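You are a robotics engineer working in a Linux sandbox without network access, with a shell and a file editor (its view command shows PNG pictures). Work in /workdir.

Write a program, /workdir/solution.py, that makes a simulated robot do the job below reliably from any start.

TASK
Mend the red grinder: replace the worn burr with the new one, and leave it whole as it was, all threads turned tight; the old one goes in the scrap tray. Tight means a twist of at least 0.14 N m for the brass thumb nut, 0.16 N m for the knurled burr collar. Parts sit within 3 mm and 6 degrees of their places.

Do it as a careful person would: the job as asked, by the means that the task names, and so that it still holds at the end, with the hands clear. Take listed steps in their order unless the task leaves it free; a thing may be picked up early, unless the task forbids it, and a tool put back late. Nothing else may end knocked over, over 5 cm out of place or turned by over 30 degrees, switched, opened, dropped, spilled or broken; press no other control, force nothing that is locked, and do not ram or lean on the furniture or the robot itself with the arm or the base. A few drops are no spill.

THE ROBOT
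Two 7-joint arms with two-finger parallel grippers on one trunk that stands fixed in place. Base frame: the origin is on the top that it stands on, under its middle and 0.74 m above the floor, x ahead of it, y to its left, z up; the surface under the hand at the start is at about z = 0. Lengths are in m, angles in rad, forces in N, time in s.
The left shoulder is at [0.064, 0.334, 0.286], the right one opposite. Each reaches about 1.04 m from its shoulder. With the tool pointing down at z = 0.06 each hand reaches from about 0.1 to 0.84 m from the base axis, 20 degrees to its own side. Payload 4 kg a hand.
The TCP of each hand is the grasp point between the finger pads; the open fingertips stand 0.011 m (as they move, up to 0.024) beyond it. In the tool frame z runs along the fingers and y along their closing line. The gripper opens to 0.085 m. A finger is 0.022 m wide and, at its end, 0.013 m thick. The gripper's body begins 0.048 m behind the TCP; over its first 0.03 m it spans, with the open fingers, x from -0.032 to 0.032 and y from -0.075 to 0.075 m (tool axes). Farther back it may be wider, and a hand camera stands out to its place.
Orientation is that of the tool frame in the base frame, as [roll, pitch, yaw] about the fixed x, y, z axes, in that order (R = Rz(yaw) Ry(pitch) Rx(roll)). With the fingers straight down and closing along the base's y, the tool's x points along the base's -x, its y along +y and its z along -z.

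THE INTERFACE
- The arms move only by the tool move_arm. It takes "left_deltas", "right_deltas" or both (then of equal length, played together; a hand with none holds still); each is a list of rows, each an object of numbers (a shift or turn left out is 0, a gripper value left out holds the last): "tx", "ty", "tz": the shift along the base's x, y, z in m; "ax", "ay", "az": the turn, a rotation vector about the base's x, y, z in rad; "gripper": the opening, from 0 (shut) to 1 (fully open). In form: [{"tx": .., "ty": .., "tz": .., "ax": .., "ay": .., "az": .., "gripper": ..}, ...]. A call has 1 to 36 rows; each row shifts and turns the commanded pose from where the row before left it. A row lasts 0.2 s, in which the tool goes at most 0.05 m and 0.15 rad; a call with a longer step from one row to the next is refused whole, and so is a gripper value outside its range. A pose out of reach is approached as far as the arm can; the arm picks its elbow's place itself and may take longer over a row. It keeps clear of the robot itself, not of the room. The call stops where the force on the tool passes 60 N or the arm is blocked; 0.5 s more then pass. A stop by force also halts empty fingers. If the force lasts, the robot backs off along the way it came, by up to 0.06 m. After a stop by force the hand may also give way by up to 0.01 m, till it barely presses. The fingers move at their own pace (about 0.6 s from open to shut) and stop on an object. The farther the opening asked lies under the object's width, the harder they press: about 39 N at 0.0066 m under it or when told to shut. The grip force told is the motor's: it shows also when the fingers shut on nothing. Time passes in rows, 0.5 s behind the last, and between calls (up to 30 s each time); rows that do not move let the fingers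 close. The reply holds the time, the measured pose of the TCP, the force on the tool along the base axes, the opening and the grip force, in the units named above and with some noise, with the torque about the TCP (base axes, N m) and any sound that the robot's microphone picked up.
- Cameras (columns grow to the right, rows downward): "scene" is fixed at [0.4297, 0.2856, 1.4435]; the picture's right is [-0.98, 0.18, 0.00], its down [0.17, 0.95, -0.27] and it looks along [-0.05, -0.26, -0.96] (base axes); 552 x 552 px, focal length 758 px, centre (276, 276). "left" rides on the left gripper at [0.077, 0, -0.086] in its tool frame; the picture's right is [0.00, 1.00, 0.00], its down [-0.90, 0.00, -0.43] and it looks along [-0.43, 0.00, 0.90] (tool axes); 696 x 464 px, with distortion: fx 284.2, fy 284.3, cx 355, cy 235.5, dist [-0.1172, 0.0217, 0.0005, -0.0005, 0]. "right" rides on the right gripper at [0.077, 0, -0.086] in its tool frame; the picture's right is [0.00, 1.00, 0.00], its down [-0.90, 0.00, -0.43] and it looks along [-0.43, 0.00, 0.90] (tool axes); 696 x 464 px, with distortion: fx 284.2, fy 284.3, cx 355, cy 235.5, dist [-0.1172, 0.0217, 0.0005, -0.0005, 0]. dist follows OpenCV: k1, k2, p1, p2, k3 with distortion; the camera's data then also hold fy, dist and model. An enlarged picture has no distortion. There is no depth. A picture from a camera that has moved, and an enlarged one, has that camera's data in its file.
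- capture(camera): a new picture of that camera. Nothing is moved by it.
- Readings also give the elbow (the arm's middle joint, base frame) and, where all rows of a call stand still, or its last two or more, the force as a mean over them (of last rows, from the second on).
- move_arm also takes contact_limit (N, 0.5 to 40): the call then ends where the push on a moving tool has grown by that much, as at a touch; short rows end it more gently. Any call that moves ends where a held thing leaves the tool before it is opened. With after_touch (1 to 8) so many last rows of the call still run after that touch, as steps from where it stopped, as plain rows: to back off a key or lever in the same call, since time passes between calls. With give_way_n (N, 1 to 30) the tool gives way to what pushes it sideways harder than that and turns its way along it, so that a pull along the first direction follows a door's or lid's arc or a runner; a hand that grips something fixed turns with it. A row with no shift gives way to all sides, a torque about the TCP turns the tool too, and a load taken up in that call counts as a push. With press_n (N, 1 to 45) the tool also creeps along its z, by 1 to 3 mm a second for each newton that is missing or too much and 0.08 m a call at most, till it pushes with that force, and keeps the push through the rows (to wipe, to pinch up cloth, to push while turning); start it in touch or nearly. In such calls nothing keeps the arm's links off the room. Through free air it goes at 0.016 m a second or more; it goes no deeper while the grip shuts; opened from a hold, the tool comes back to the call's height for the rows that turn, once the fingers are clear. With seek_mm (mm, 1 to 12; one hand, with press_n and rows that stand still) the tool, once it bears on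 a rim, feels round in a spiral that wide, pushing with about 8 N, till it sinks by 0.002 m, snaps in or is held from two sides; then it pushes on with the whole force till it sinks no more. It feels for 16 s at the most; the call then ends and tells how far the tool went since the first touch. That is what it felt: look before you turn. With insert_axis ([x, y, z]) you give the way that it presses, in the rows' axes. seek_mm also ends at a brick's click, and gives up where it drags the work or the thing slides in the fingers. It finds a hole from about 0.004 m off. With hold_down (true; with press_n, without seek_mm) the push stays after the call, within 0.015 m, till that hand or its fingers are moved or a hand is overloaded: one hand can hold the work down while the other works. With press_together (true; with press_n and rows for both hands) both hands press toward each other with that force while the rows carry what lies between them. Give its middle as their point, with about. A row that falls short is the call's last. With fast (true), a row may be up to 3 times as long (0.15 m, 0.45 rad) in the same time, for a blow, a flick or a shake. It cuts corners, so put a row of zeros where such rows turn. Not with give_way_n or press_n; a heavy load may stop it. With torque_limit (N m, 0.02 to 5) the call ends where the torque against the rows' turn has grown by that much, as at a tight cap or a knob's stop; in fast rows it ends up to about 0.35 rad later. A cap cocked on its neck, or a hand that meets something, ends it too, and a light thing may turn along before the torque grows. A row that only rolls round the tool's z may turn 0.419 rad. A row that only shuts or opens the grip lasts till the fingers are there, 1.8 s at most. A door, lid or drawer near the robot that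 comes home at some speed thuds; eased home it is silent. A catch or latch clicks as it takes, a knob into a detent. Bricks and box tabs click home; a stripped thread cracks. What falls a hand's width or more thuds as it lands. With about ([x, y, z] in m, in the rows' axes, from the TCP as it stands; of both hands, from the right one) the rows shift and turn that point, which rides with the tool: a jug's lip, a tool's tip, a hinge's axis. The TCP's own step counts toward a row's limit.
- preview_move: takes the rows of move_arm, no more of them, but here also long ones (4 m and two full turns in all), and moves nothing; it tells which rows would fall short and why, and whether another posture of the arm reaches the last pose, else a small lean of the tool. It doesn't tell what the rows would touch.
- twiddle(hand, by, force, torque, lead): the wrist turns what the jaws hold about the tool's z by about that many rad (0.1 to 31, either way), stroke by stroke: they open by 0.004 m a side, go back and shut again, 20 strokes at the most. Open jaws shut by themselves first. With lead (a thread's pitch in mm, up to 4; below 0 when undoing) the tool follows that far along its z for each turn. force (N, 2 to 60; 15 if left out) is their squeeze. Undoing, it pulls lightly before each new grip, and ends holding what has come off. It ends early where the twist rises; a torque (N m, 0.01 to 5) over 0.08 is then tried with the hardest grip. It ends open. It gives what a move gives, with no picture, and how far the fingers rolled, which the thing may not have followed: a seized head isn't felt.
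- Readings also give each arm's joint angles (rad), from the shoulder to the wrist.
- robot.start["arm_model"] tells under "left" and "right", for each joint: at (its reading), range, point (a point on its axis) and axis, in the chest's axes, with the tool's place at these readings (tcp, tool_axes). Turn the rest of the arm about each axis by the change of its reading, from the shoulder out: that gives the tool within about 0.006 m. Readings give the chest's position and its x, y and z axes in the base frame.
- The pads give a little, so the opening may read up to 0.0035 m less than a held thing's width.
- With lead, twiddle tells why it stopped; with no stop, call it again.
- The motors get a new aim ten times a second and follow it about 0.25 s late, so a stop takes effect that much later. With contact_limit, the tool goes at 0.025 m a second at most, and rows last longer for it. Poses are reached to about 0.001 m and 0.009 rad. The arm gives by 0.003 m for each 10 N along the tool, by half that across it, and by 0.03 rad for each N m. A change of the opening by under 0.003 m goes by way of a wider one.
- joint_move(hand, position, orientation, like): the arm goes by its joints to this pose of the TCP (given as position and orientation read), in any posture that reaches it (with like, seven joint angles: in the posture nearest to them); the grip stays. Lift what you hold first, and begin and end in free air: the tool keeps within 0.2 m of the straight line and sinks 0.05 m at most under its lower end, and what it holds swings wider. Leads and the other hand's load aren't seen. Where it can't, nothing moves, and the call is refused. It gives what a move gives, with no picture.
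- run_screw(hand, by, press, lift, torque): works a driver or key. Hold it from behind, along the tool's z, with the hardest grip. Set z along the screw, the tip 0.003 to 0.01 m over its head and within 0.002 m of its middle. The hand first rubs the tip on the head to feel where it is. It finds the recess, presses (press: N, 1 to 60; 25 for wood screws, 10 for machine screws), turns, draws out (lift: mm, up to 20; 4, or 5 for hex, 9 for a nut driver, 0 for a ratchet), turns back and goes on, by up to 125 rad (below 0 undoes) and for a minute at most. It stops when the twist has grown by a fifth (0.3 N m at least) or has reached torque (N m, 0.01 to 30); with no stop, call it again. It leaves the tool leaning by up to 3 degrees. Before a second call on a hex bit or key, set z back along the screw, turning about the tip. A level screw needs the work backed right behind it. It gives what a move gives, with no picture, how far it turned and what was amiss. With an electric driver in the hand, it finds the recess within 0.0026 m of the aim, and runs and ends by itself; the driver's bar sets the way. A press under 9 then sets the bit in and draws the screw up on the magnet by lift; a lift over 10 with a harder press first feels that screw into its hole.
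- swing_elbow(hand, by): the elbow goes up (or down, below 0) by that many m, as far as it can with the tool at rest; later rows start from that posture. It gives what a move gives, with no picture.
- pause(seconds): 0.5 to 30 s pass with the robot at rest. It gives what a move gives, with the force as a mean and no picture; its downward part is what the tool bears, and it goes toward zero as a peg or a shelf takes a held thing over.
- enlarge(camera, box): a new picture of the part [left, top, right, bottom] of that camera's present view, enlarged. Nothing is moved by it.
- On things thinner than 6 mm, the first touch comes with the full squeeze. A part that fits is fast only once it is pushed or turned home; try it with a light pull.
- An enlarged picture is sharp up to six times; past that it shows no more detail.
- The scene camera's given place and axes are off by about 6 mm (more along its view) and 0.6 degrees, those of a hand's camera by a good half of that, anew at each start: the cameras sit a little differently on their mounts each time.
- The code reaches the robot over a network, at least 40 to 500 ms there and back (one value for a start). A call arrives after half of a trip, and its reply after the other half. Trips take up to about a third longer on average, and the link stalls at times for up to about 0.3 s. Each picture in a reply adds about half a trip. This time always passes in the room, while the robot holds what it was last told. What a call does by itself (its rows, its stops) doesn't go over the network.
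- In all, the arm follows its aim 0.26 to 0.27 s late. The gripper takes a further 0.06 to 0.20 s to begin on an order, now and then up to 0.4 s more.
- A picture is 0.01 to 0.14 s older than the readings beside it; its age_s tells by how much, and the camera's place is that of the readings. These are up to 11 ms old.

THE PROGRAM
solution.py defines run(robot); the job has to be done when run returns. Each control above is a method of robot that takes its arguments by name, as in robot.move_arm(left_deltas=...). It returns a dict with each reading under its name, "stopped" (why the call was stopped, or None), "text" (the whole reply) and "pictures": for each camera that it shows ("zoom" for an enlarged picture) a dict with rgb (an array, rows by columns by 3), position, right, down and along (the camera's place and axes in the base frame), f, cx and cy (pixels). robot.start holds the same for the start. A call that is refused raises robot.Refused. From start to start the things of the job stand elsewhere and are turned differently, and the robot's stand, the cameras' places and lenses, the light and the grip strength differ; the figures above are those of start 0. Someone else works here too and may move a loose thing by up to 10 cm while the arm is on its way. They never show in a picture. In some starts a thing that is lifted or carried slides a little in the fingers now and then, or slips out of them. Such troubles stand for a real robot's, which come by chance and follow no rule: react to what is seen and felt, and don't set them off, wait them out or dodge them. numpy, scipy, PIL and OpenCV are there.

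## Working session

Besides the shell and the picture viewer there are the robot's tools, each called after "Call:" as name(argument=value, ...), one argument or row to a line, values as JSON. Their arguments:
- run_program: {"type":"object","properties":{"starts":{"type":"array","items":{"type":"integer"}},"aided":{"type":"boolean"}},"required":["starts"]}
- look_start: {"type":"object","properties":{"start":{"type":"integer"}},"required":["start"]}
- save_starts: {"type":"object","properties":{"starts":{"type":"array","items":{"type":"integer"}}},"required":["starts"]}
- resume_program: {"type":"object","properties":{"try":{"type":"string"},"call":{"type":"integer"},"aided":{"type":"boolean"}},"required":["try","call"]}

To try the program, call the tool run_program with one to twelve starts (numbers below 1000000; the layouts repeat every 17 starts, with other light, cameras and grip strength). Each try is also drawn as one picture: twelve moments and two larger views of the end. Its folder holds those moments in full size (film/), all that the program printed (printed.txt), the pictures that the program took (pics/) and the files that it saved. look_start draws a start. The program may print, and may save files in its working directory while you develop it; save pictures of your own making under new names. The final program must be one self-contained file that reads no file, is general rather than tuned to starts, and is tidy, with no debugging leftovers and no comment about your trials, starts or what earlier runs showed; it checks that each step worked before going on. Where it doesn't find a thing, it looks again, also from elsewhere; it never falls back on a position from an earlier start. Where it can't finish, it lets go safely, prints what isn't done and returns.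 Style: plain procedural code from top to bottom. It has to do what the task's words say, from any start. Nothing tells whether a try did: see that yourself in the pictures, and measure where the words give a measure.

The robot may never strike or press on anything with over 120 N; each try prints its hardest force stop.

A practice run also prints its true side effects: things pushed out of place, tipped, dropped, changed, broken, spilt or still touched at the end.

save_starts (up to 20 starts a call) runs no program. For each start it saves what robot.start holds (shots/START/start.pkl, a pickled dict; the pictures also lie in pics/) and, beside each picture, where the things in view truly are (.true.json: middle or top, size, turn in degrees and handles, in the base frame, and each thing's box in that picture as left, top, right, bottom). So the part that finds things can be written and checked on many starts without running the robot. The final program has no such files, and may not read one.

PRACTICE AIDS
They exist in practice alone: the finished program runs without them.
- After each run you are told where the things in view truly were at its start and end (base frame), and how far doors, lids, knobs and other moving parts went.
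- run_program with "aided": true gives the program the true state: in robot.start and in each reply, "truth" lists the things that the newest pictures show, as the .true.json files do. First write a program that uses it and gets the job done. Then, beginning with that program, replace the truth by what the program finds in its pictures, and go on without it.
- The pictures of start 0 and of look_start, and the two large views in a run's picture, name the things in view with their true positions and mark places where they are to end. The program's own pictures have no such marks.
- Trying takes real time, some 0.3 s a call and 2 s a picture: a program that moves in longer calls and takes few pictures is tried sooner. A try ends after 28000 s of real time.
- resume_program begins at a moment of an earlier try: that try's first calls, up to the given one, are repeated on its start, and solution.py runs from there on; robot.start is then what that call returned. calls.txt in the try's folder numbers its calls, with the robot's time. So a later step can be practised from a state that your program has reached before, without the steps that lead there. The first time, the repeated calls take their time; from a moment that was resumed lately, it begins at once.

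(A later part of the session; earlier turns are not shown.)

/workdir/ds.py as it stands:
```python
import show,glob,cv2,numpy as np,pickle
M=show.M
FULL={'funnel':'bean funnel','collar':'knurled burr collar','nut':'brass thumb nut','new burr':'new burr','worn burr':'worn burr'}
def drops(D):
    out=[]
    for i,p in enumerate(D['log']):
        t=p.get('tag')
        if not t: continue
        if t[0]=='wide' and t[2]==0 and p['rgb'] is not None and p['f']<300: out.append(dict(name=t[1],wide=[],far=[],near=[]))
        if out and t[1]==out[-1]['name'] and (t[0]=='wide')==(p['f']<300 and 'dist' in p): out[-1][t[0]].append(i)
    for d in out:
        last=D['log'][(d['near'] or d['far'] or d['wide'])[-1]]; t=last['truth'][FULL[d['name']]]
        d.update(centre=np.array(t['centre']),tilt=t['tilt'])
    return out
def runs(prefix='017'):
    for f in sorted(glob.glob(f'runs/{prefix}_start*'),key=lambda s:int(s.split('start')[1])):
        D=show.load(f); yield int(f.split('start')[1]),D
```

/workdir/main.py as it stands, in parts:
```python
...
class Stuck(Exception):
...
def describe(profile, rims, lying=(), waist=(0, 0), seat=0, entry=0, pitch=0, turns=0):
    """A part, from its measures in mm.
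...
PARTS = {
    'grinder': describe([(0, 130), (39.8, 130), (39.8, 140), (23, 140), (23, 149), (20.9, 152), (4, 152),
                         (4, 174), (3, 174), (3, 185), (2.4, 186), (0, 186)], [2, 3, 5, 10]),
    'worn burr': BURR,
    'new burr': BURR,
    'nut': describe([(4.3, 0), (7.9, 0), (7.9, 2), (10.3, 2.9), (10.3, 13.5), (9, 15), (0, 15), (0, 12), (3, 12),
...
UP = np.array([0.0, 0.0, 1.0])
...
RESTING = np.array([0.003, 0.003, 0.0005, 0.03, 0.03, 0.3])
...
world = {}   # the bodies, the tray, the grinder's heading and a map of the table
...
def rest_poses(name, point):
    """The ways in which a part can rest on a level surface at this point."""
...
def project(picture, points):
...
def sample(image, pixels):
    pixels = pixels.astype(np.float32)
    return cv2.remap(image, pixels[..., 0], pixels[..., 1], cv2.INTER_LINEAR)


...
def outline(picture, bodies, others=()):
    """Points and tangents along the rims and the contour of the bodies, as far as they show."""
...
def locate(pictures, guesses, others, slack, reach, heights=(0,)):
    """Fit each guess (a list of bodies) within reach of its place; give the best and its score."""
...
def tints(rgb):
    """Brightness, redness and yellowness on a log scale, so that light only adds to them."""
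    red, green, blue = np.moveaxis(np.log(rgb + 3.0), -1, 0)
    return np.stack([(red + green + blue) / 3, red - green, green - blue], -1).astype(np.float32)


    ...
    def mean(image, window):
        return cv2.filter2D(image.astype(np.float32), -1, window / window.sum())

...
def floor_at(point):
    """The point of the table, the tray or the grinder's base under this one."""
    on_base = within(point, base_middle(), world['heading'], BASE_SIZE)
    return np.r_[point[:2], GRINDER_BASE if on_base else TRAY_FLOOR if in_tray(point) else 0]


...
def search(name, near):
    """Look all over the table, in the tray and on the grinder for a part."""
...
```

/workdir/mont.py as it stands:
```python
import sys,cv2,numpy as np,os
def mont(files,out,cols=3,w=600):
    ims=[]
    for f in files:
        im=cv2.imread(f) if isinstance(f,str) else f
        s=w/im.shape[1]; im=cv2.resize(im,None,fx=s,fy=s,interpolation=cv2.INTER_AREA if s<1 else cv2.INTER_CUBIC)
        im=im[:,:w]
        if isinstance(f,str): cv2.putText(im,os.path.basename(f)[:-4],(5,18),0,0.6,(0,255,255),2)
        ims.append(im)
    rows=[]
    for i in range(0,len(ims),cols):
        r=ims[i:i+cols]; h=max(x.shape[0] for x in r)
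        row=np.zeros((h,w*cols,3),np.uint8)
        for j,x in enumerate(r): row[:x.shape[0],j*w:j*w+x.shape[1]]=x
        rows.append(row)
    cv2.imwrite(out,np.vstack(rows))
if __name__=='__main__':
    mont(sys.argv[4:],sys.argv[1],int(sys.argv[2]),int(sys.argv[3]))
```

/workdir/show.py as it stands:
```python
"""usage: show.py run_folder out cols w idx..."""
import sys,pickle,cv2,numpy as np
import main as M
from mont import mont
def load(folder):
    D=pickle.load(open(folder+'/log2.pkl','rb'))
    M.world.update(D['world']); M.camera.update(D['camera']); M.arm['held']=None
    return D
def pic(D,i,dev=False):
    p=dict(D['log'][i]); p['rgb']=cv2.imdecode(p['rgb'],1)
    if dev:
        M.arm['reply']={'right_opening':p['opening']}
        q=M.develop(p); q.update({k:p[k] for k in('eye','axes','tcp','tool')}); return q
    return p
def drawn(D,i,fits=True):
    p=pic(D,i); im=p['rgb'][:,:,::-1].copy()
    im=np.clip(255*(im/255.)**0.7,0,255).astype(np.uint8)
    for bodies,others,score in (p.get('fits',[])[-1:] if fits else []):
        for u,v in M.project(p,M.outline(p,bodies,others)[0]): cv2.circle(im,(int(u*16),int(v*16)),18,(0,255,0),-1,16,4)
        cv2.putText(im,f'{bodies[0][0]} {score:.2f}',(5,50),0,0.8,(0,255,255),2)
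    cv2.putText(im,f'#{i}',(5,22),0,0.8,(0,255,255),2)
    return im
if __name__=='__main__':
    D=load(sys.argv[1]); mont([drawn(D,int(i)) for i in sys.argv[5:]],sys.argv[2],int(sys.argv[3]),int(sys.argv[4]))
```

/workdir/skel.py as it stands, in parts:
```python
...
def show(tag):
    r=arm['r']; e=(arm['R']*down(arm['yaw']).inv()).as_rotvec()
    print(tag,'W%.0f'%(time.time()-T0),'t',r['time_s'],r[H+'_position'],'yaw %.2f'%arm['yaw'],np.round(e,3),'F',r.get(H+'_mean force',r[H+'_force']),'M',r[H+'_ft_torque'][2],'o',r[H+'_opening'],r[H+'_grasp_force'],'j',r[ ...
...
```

View /workdir/v/nut.png

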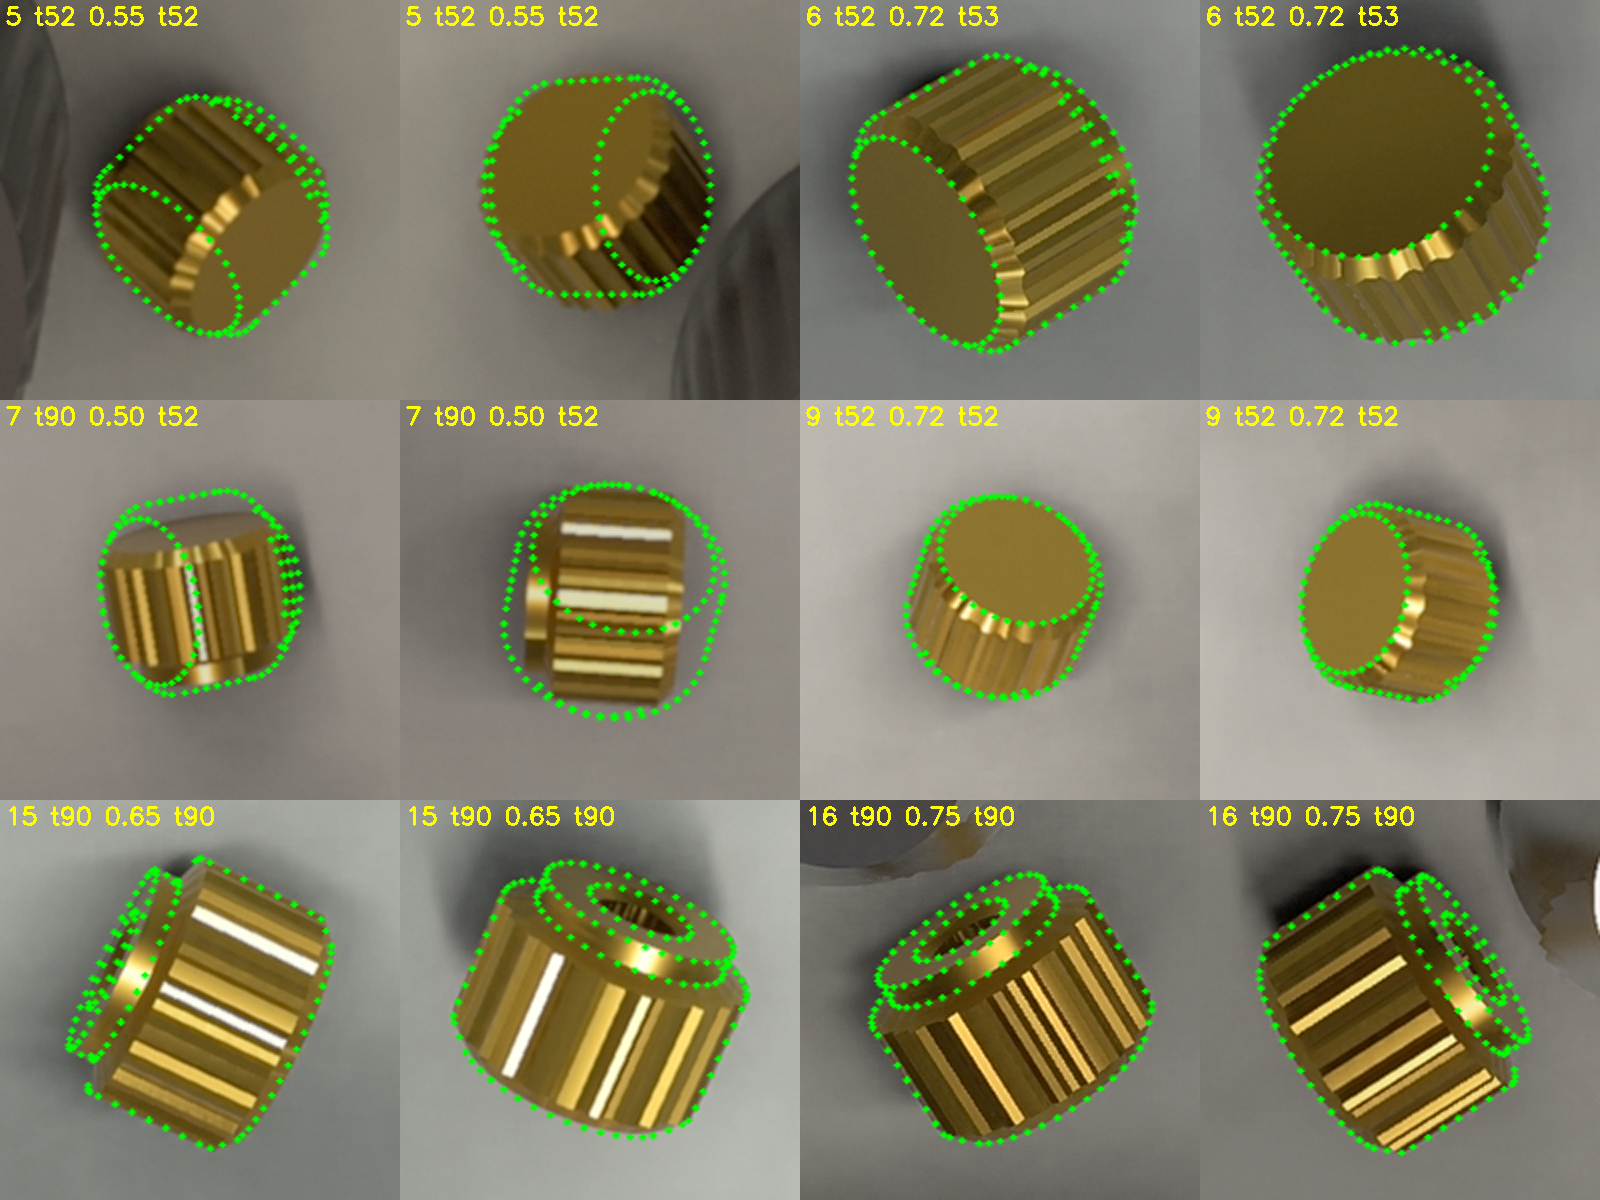

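View /workdir/v/top.png

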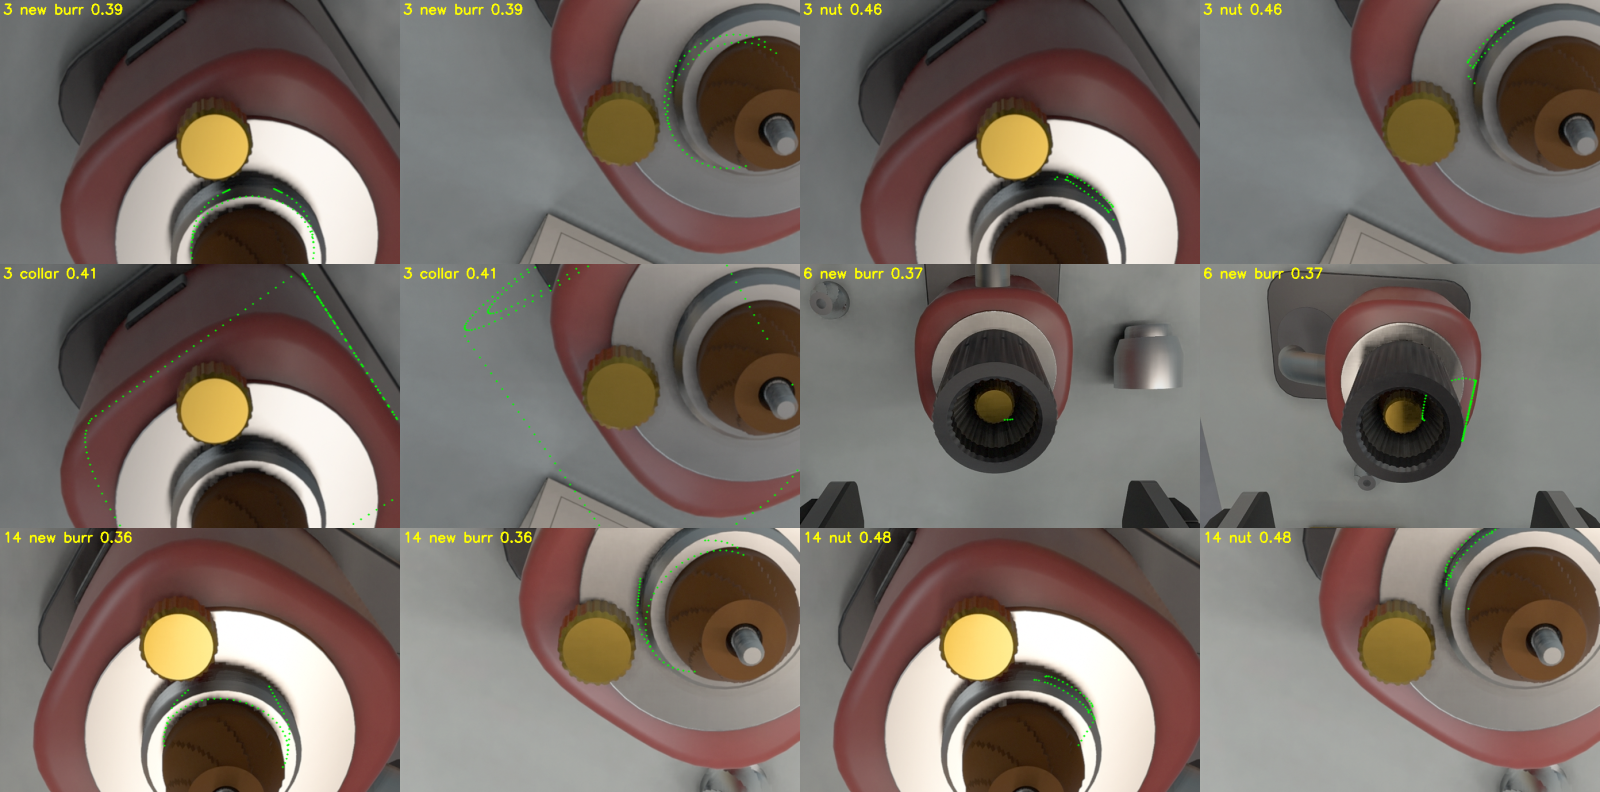

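```bash
cd /workdir && cat > ed.py <<'E'
import re
class Ed:
    def __init__(s,f='main.py'): s.f=f; s.s=open(f).read()
    def rep(s,a,b,n=1):
        assert s.s.count(a)>=1,a
        assert n==0 or s.s.count(a)==n,(a,s.s.count(a))
        s.s=s.s.replace(a,b)
    def fn(s,name,new):
        m=re.search(r'^def '+name+r'\(.*?(?=^def |^# ---|\Z)',s.s,re.S|re.M); assert m,name
        s.s=s.s[:m.start()]+(new.strip('\n')+'\n\n\n' if new else '')+s.s[m.end():]
    def save(s): open(s.f,'w').write(s.s.rstrip('\n')+'\n')
E
python3 - <<'E'
from ed import Ed
e=Ed()
e.rep("def describe(profile, rims, lying=(), waist=(0, 0),","def describe(profile, rims, ribs=(0, 0), lying=(), waist=(0, 0),")
e.rep("""    lying: (tilt in degrees, height of the middle) of the ways it rests on its side;
    waist: the heights between which it is gripped; seat: height of its foot when fitted;
    entry: height of its foot where it first meets the grinder; pitch, turns: its thread.
""","""    ribs, waist: the heights between which it is knurled, and between which it is gripped;
    lying: (tilt in degrees, height of the middle) of the ways it rests on its side;
    seat, entry: the height of its foot when fitted, and where it first meets the grinder;
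    pitch, turns: its thread.
""")
e.rep("waist=np.array(waist) / 1000, seat","ribs=np.array(ribs) / 1000, waist=np.array(waist) / 1000, seat")
e.rep("""[0, 1, 2, 5], lying=[(90, 10.4), (52, 10.4)], waist=(7, 9), seat=176, entry=186,
                    pitch=1, turns=6),""","""[0, 1, 2, 5], ribs=(4, 13), lying=[(90, 10.4), (52, 10)], waist=(7, 9), seat=176,
                    entry=186, pitch=1, turns=6),""")
e.rep("""[0, 1, 4, 5, 7, 9], lying=[(90, 30)], waist=(21, 45),
                       seat=140,""","""[0, 1, 4, 5, 7, 9], ribs=(44, 64), lying=[(90, 30)],
                       waist=(21, 45), seat=140,""")
e.rep("""    points, tangents = np.vstack(points), np.vstack(tangents)
""","""        for angle in (-0.7, -0.35, 0, 0.35, 0.7) if eye_radius > abs(eye_height) else ():
            heights = np.arange(*part['ribs'], step)[:, None]
            points.append(foot + heights * axis + part['radius'] * (np.cos(angle) * toward + np.sin(angle) * across))
            tangents.append(np.tile(axis, (len(heights), 1)))
    points, tangents = np.vstack(points), np.vstack(tangents)
""")
e.rep("along the rims and the contour of the bodies","along the rims, contours and ribs of the bodies")
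e.save()
E
export OMP_NUM_THREADS=1 OPENBLAS_NUM_THREADS=1; python3 t14.py nut; cat > t15.py <<'E'
import ds,show,cv2,numpy as np
from main import *
for s,D in ds.runs('017'):
    for d in ds.drops(D):
        name=d['name']; c=d['centre']
        if not d['near'] : continue
        P=[show.pic(D,i,True) for i in d['near']]
        if name=='collar' and c[2]<0.1:
            (b,),sc=locate(P,rest_poses(name,floor_at(c)),[],RESTING,0.012)
            f=(name,b[1]+b[2]*0.066,-b[2]); (f,),sc2=locate(P,[[f]],[],RESTING,0.003)
            print(s,'collar',d['tilt'],round(sc,2),np.round(b[2],2),'flipped',round(sc2,2))
        for p in P:
            pts=outline(p,[(name,c-UP*PARTS[name]['height']/2,UP)])[0]
            t=tints(sample(p['rgb'],project(p,(pts+pts.mean(0))/2)[None])[0])-world['tint']
            print('   ',s,name,'red',np.percentile(t[:,1],[25,50,75]).round(2),'yellow',np.percentile(t[:,2],[25,50,75]).round(2))
E
python3 t15.py | sort -k2,3 -s
```

```text
5 52 0.6977888433631969 52.5168534814968 [ 0.00075778 -0.00047875  0.00067125]
6 52 0.7468891378420669 52.477794111044666 [4.70961052e-05 4.67939200e-04 5.42043873e-04]
7 90 0.6308094755101262 89.73164283394148 [ 3.86557542e-04 -7.40514585e-05  2.47862396e-05]
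9 52 0.6968213026967666 52.496669583562685 [9.36825494e-05 1.47043267e-04 5.15507772e-04]
15 90 0.7255275698763989 89.85796130783663 [-0.00025606  0.00032959 -0.00042403]
16 90 0.774143608532913 89.75410263573869 [ 2.51053791e-04 -5.41176505e-04  6.62131218e-05]
3 collar 0 0.79 [ 0. -0.  1.] flipped 0.51
5 collar 0 0.75 [-0. -0.  1.] flipped 0.48
7 collar 0 0.78 [ 0. -0.  1.] flipped 0.51
14 collar 0 0.78 [ 0. -0.  1.] flipped 0.5
9 collar 180 0.77 [-0.   -0.01 -1.  ] flipped 0.64
6 collar 90 0.68 [-0.62 -0.79 -0.  ] flipped 0.64
16 collar 90 0.72 [-0.95  0.32 -0.  ] flipped 0.65
    3 collar red [0.01 0.05 0.05] yellow [0.   0.   0.03]
    3 collar red [0.01 0.03 0.05] yellow [0.   0.   0.03]
    5 collar red [-0.    0.    0.02] yellow [0.   0.01 0.03]
    5 collar red [-0.01  0.    0.02] yellow [0.   0.01 0.03]
    6 collar red [0.03 0.1  0.29] yellow [-0.01  0.1   0.48]
    6 collar red [0.03 0.11 0.31] yellow [-0.04  0.07  0.59]
    6 collar red [0.05 0.08 0.1 ] yellow [-0.04 -0.01  0.01]
    6 collar red [0.   0.03 0.05] yellow [-0.07 -0.04 -0.01]
    7 collar red [0.2  0.28 0.31] yellow [0.28 0.44 0.91]
    7 collar red [0.22 0.3  0.34] yellow [0.33 0.62 1.13]
    7 collar red [-0.    0.03  0.06] yellow [-0.01  0.02  0.04]
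    7 collar red [-0.01  0.01  0.04] yellow [-0.    0.02  0.04]
    9 collar red [-0.    0.    0.01] yellow [0.01 0.01 0.03]
    14 collar red [-0.    0.    0.02] yellow [-0.01  0.01  0.02]
    14 collar red [-0.    0.02  0.02] yellow [-0.01  0.02  0.03]
    16 collar red [0.06 0.07 0.09] yellow [-0.04 -0.02  0.  ]
    16 collar red [0.05 0.06 0.07] yellow [-0.03 -0.01 -0.  ]
    2 funnel red [0.08 0.14 0.3 ] yellow [0.05 0.15 0.96]
    2 funnel red [0.06 0.14 0.33] yellow [0.02 0.17 0.62]
    2 funnel red [0.01 0.04 0.06] yellow [-0.03 -0.02 -0.  ]
    2 funnel red [-0.01  0.03  0.06] yellow [-0.04 -0.02 -0.  ]
    3 funnel red [0.02 0.07 0.2 ] yellow [0.   0.06 0.2 ]
    3 funnel red [0.03 0.05 0.13] yellow [0.   0.   0.12]
    3 funnel red [-0.    0.02  0.06] yellow [-0.04 -0.03 -0.01]
    3 funnel red [-0.01  0.02  0.04] yellow [-0.05 -0.03 -0.02]
    5 funnel red [0.03 0.06 0.18] yellow [0.01 0.06 0.25]
    5 funnel red [-0.01  0.    0.04] yellow [-0.04 -0.03  0.03]
    5 funnel red [-0.02  0.02  0.04] yellow [-0.02 -0.01  0.01]
    5 funnel red [-0.01  0.02  0.08] yellow [-0.01  0.    0.01]
    6 funnel red [0.03 0.06 0.13] yellow [-0.    0.08  0.18]
    6 funnel red [-0.02 -0.    0.01] yellow [-0.05 -0.04 -0.01]
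    6 funnel red [0.01 0.04 0.09] yellow [-0.04 -0.02 -0.  ]
    6 funnel red [-0.    0.05  0.15] yellow [-0.04 -0.04 -0.01]
    7 funnel red [-0.03  0.01  0.06] yellow [-0.04  0.01  0.04]
    7 funnel red [-0.01  0.02  0.05] yellow [-0.02 -0.    0.  ]
    9 funnel red [0.03 0.06 0.11] yellow [-0.02  0.    0.08]
    9 funnel red [0.04 0.07 0.13] yellow [-0.02  0.01  0.11]
    9 funnel red [0.01 0.03 0.05] yellow [-0.03 -0.02 -0.01]
    9 funnel red [-0.    0.02  0.04] yellow [-0.03 -0.02 -0.01]
    11 funnel red [0.06 0.15 0.3 ] yellow [0.01 0.18 1.02]
    11 funnel red [0.06 0.13 0.28] yellow [0.01 0.13 0.72]
    11 funnel red [0.   0.02 0.04] yellow [-0.02  0.    0.02]
    11 funnel red [0.01 0.02 0.07] yellow [-0.03  0.01  0.03]
    12 funnel red [-0.04 -0.01  0.04] yellow [-0.06 -0.04 -0.03]
    12 funnel red [-0.02  0.03  0.05] yellow [-0.05 -0.03 -0.01]
    15 funnel red [-0.01 -0.    0.01] yellow [-0.05 -0.03 -0.02]
    15 funnel red [0.   0.02 0.04] yellow [-0.04 -0.03 -0.01]
    16 funnel red [0.06 0.1  0.23] yellow [0.01 0.1  0.26]
    16 funnel red [0.08 0.14 0.23] yellow [0.06 0.15 0.33]
    16 funnel red [-0.01 -0.    0.02] yellow [-0.01 -0.01  0.01]
    16 funnel red [-0.01  0.01  0.03] yellow [-0.01 -0.    0.01]
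    5 new burr red [-0.01  0.02  0.18] yellow [-0.05 -0.01  0.13]
    5 new burr red [0.04 0.07 0.09] yellow [-0.    0.01  0.03]
    6 new burr red [-0.04  0.03  0.03] yellow [-0.06 -0.04 -0.01]
    6 new burr red [-0.01  0.03  0.08] yellow [-0.04  0.01  0.03]
    7 new burr red [0.01 0.02 0.12] yellow [-0.03 -0.01  0.01]
    7 new burr red [0.01 0.05 0.12] yellow [-0.02  0.01  0.03]
    9 new burr red [-0.08 -0.03 -0.  ] yellow [-0.1  -0.09 -0.05]
    9 new burr red [-0.03  0.01  0.03] yellow [-0.08 -0.05  0.  ]
    12 new burr red [-0.04 -0.02 -0.01] yellow [-0.03 -0.02 -0.01]
    15 new burr red [-0.02 -0.01 -0.  ] yellow [-0.06 -0.01  0.  ]
    15 new burr red [0.02 0.03 0.03] yellow [-0.06 -0.01  0.02]
    16 new burr red [-0.02  0.01  0.03] yellow [-0.05 -0.03 -0.02]
    16 new burr red [0.02 0.04 0.05] yellow [-0.02 -0.01  0.02]
    0 nut red [0.21 0.22 0.24] yellow [0.89 0.91 0.98]
    0 nut red [0.12 0.17 0.2 ] yellow [0.69 0.79 0.86]
    3 nut red [0.32 0.32 0.33] yellow [1.1  1.1  1.12]
    3 nut red [0.3  0.31 0.32] yellow [1.15 1.17 1.18]
    5 nut red [0.25 0.27 0.29] yellow [0.97 1.25 1.45]
    5 nut red [0.27 0.27 0.3 ] yellow [1.19 1.3  1.35]
    6 nut red [0.23 0.25 0.27] yellow [0.92 1.02 1.22]
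    6 nut red [0.26 0.27 0.29] yellow [1.1  1.33 1.41]
    7 nut red [0.26 0.29 0.32] yellow [1.02 1.19 1.33]
    7 nut red [0.19 0.3  0.35] yellow [0.9  1.13 1.61]
    9 nut red [0.23 0.25 0.31] yellow [1.08 1.11 1.13]
    9 nut red [0.25 0.29 0.33] yellow [1.11 1.13 1.23]
    12 nut red [0.32 0.32 0.32] yellow [1.14 1.16 1.18]
    12 nut red [0.29 0.3  0.3 ] yellow [1.11 1.12 1.12]
    14 nut red [0.15 0.2  0.26] yellow [0.73 0.82 0.92]
    14 nut red [0.32 0.33 0.34] yellow [1.12 1.14 1.16]
    15 nut red [0.27 0.3  0.36] yellow [0.98 1.2  1.53]
    15 nut red [0.27 0.3  0.35] yellow [0.93 1.18 1.33]
    16 nut red [0.3  0.35 0.42] yellow [1.08 1.31 1.58]
    16 nut red [0.24 0.32 0.42] yellow [0.83 1.23 1.56]
    0 worn burr red [0.56 0.57 0.59] yellow [0.77 0.82 0.88]
    0 worn burr red [0.54 0.56 0.58] yellow [0.75 0.8  0.84]
    7 worn burr red [0.09 0.55 0.58] yellow [0.07 0.74 0.83]
    7 worn burr red [0.52 0.57 0.64] yellow [0.61 0.76 0.83]
    7 worn burr red [0.61 0.64 0.69] yellow [0.79 0.87 0.94]
    7 worn burr red [0.6  0.64 0.7 ] yellow [0.68 0.81 0.87]
    9 worn burr red [0.54 0.57 0.59] yellow [0.71 0.79 0.85]
    9 worn burr red [0.57 0.58 0.6 ] yellow [0.8  0.84 0.89]
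    12 worn burr red [0.43 0.53 0.56] yellow [0.39 0.69 0.76]
    12 worn burr red [0.39 0.55 0.58] yellow [0.35 0.74 0.82]
    15 worn burr red [0.52 0.54 0.58] yellow [0.63 0.73 0.84]
    15 worn burr red [0.51 0.54 0.58] yellow [0.6  0.7  0.79]
    16 worn burr red [0.59 0.6  0.63] yellow [0.84 0.9  0.95]
    16 worn burr red [0.57 0.61 0.64] yellow [0.82 0.89 0.96]
```

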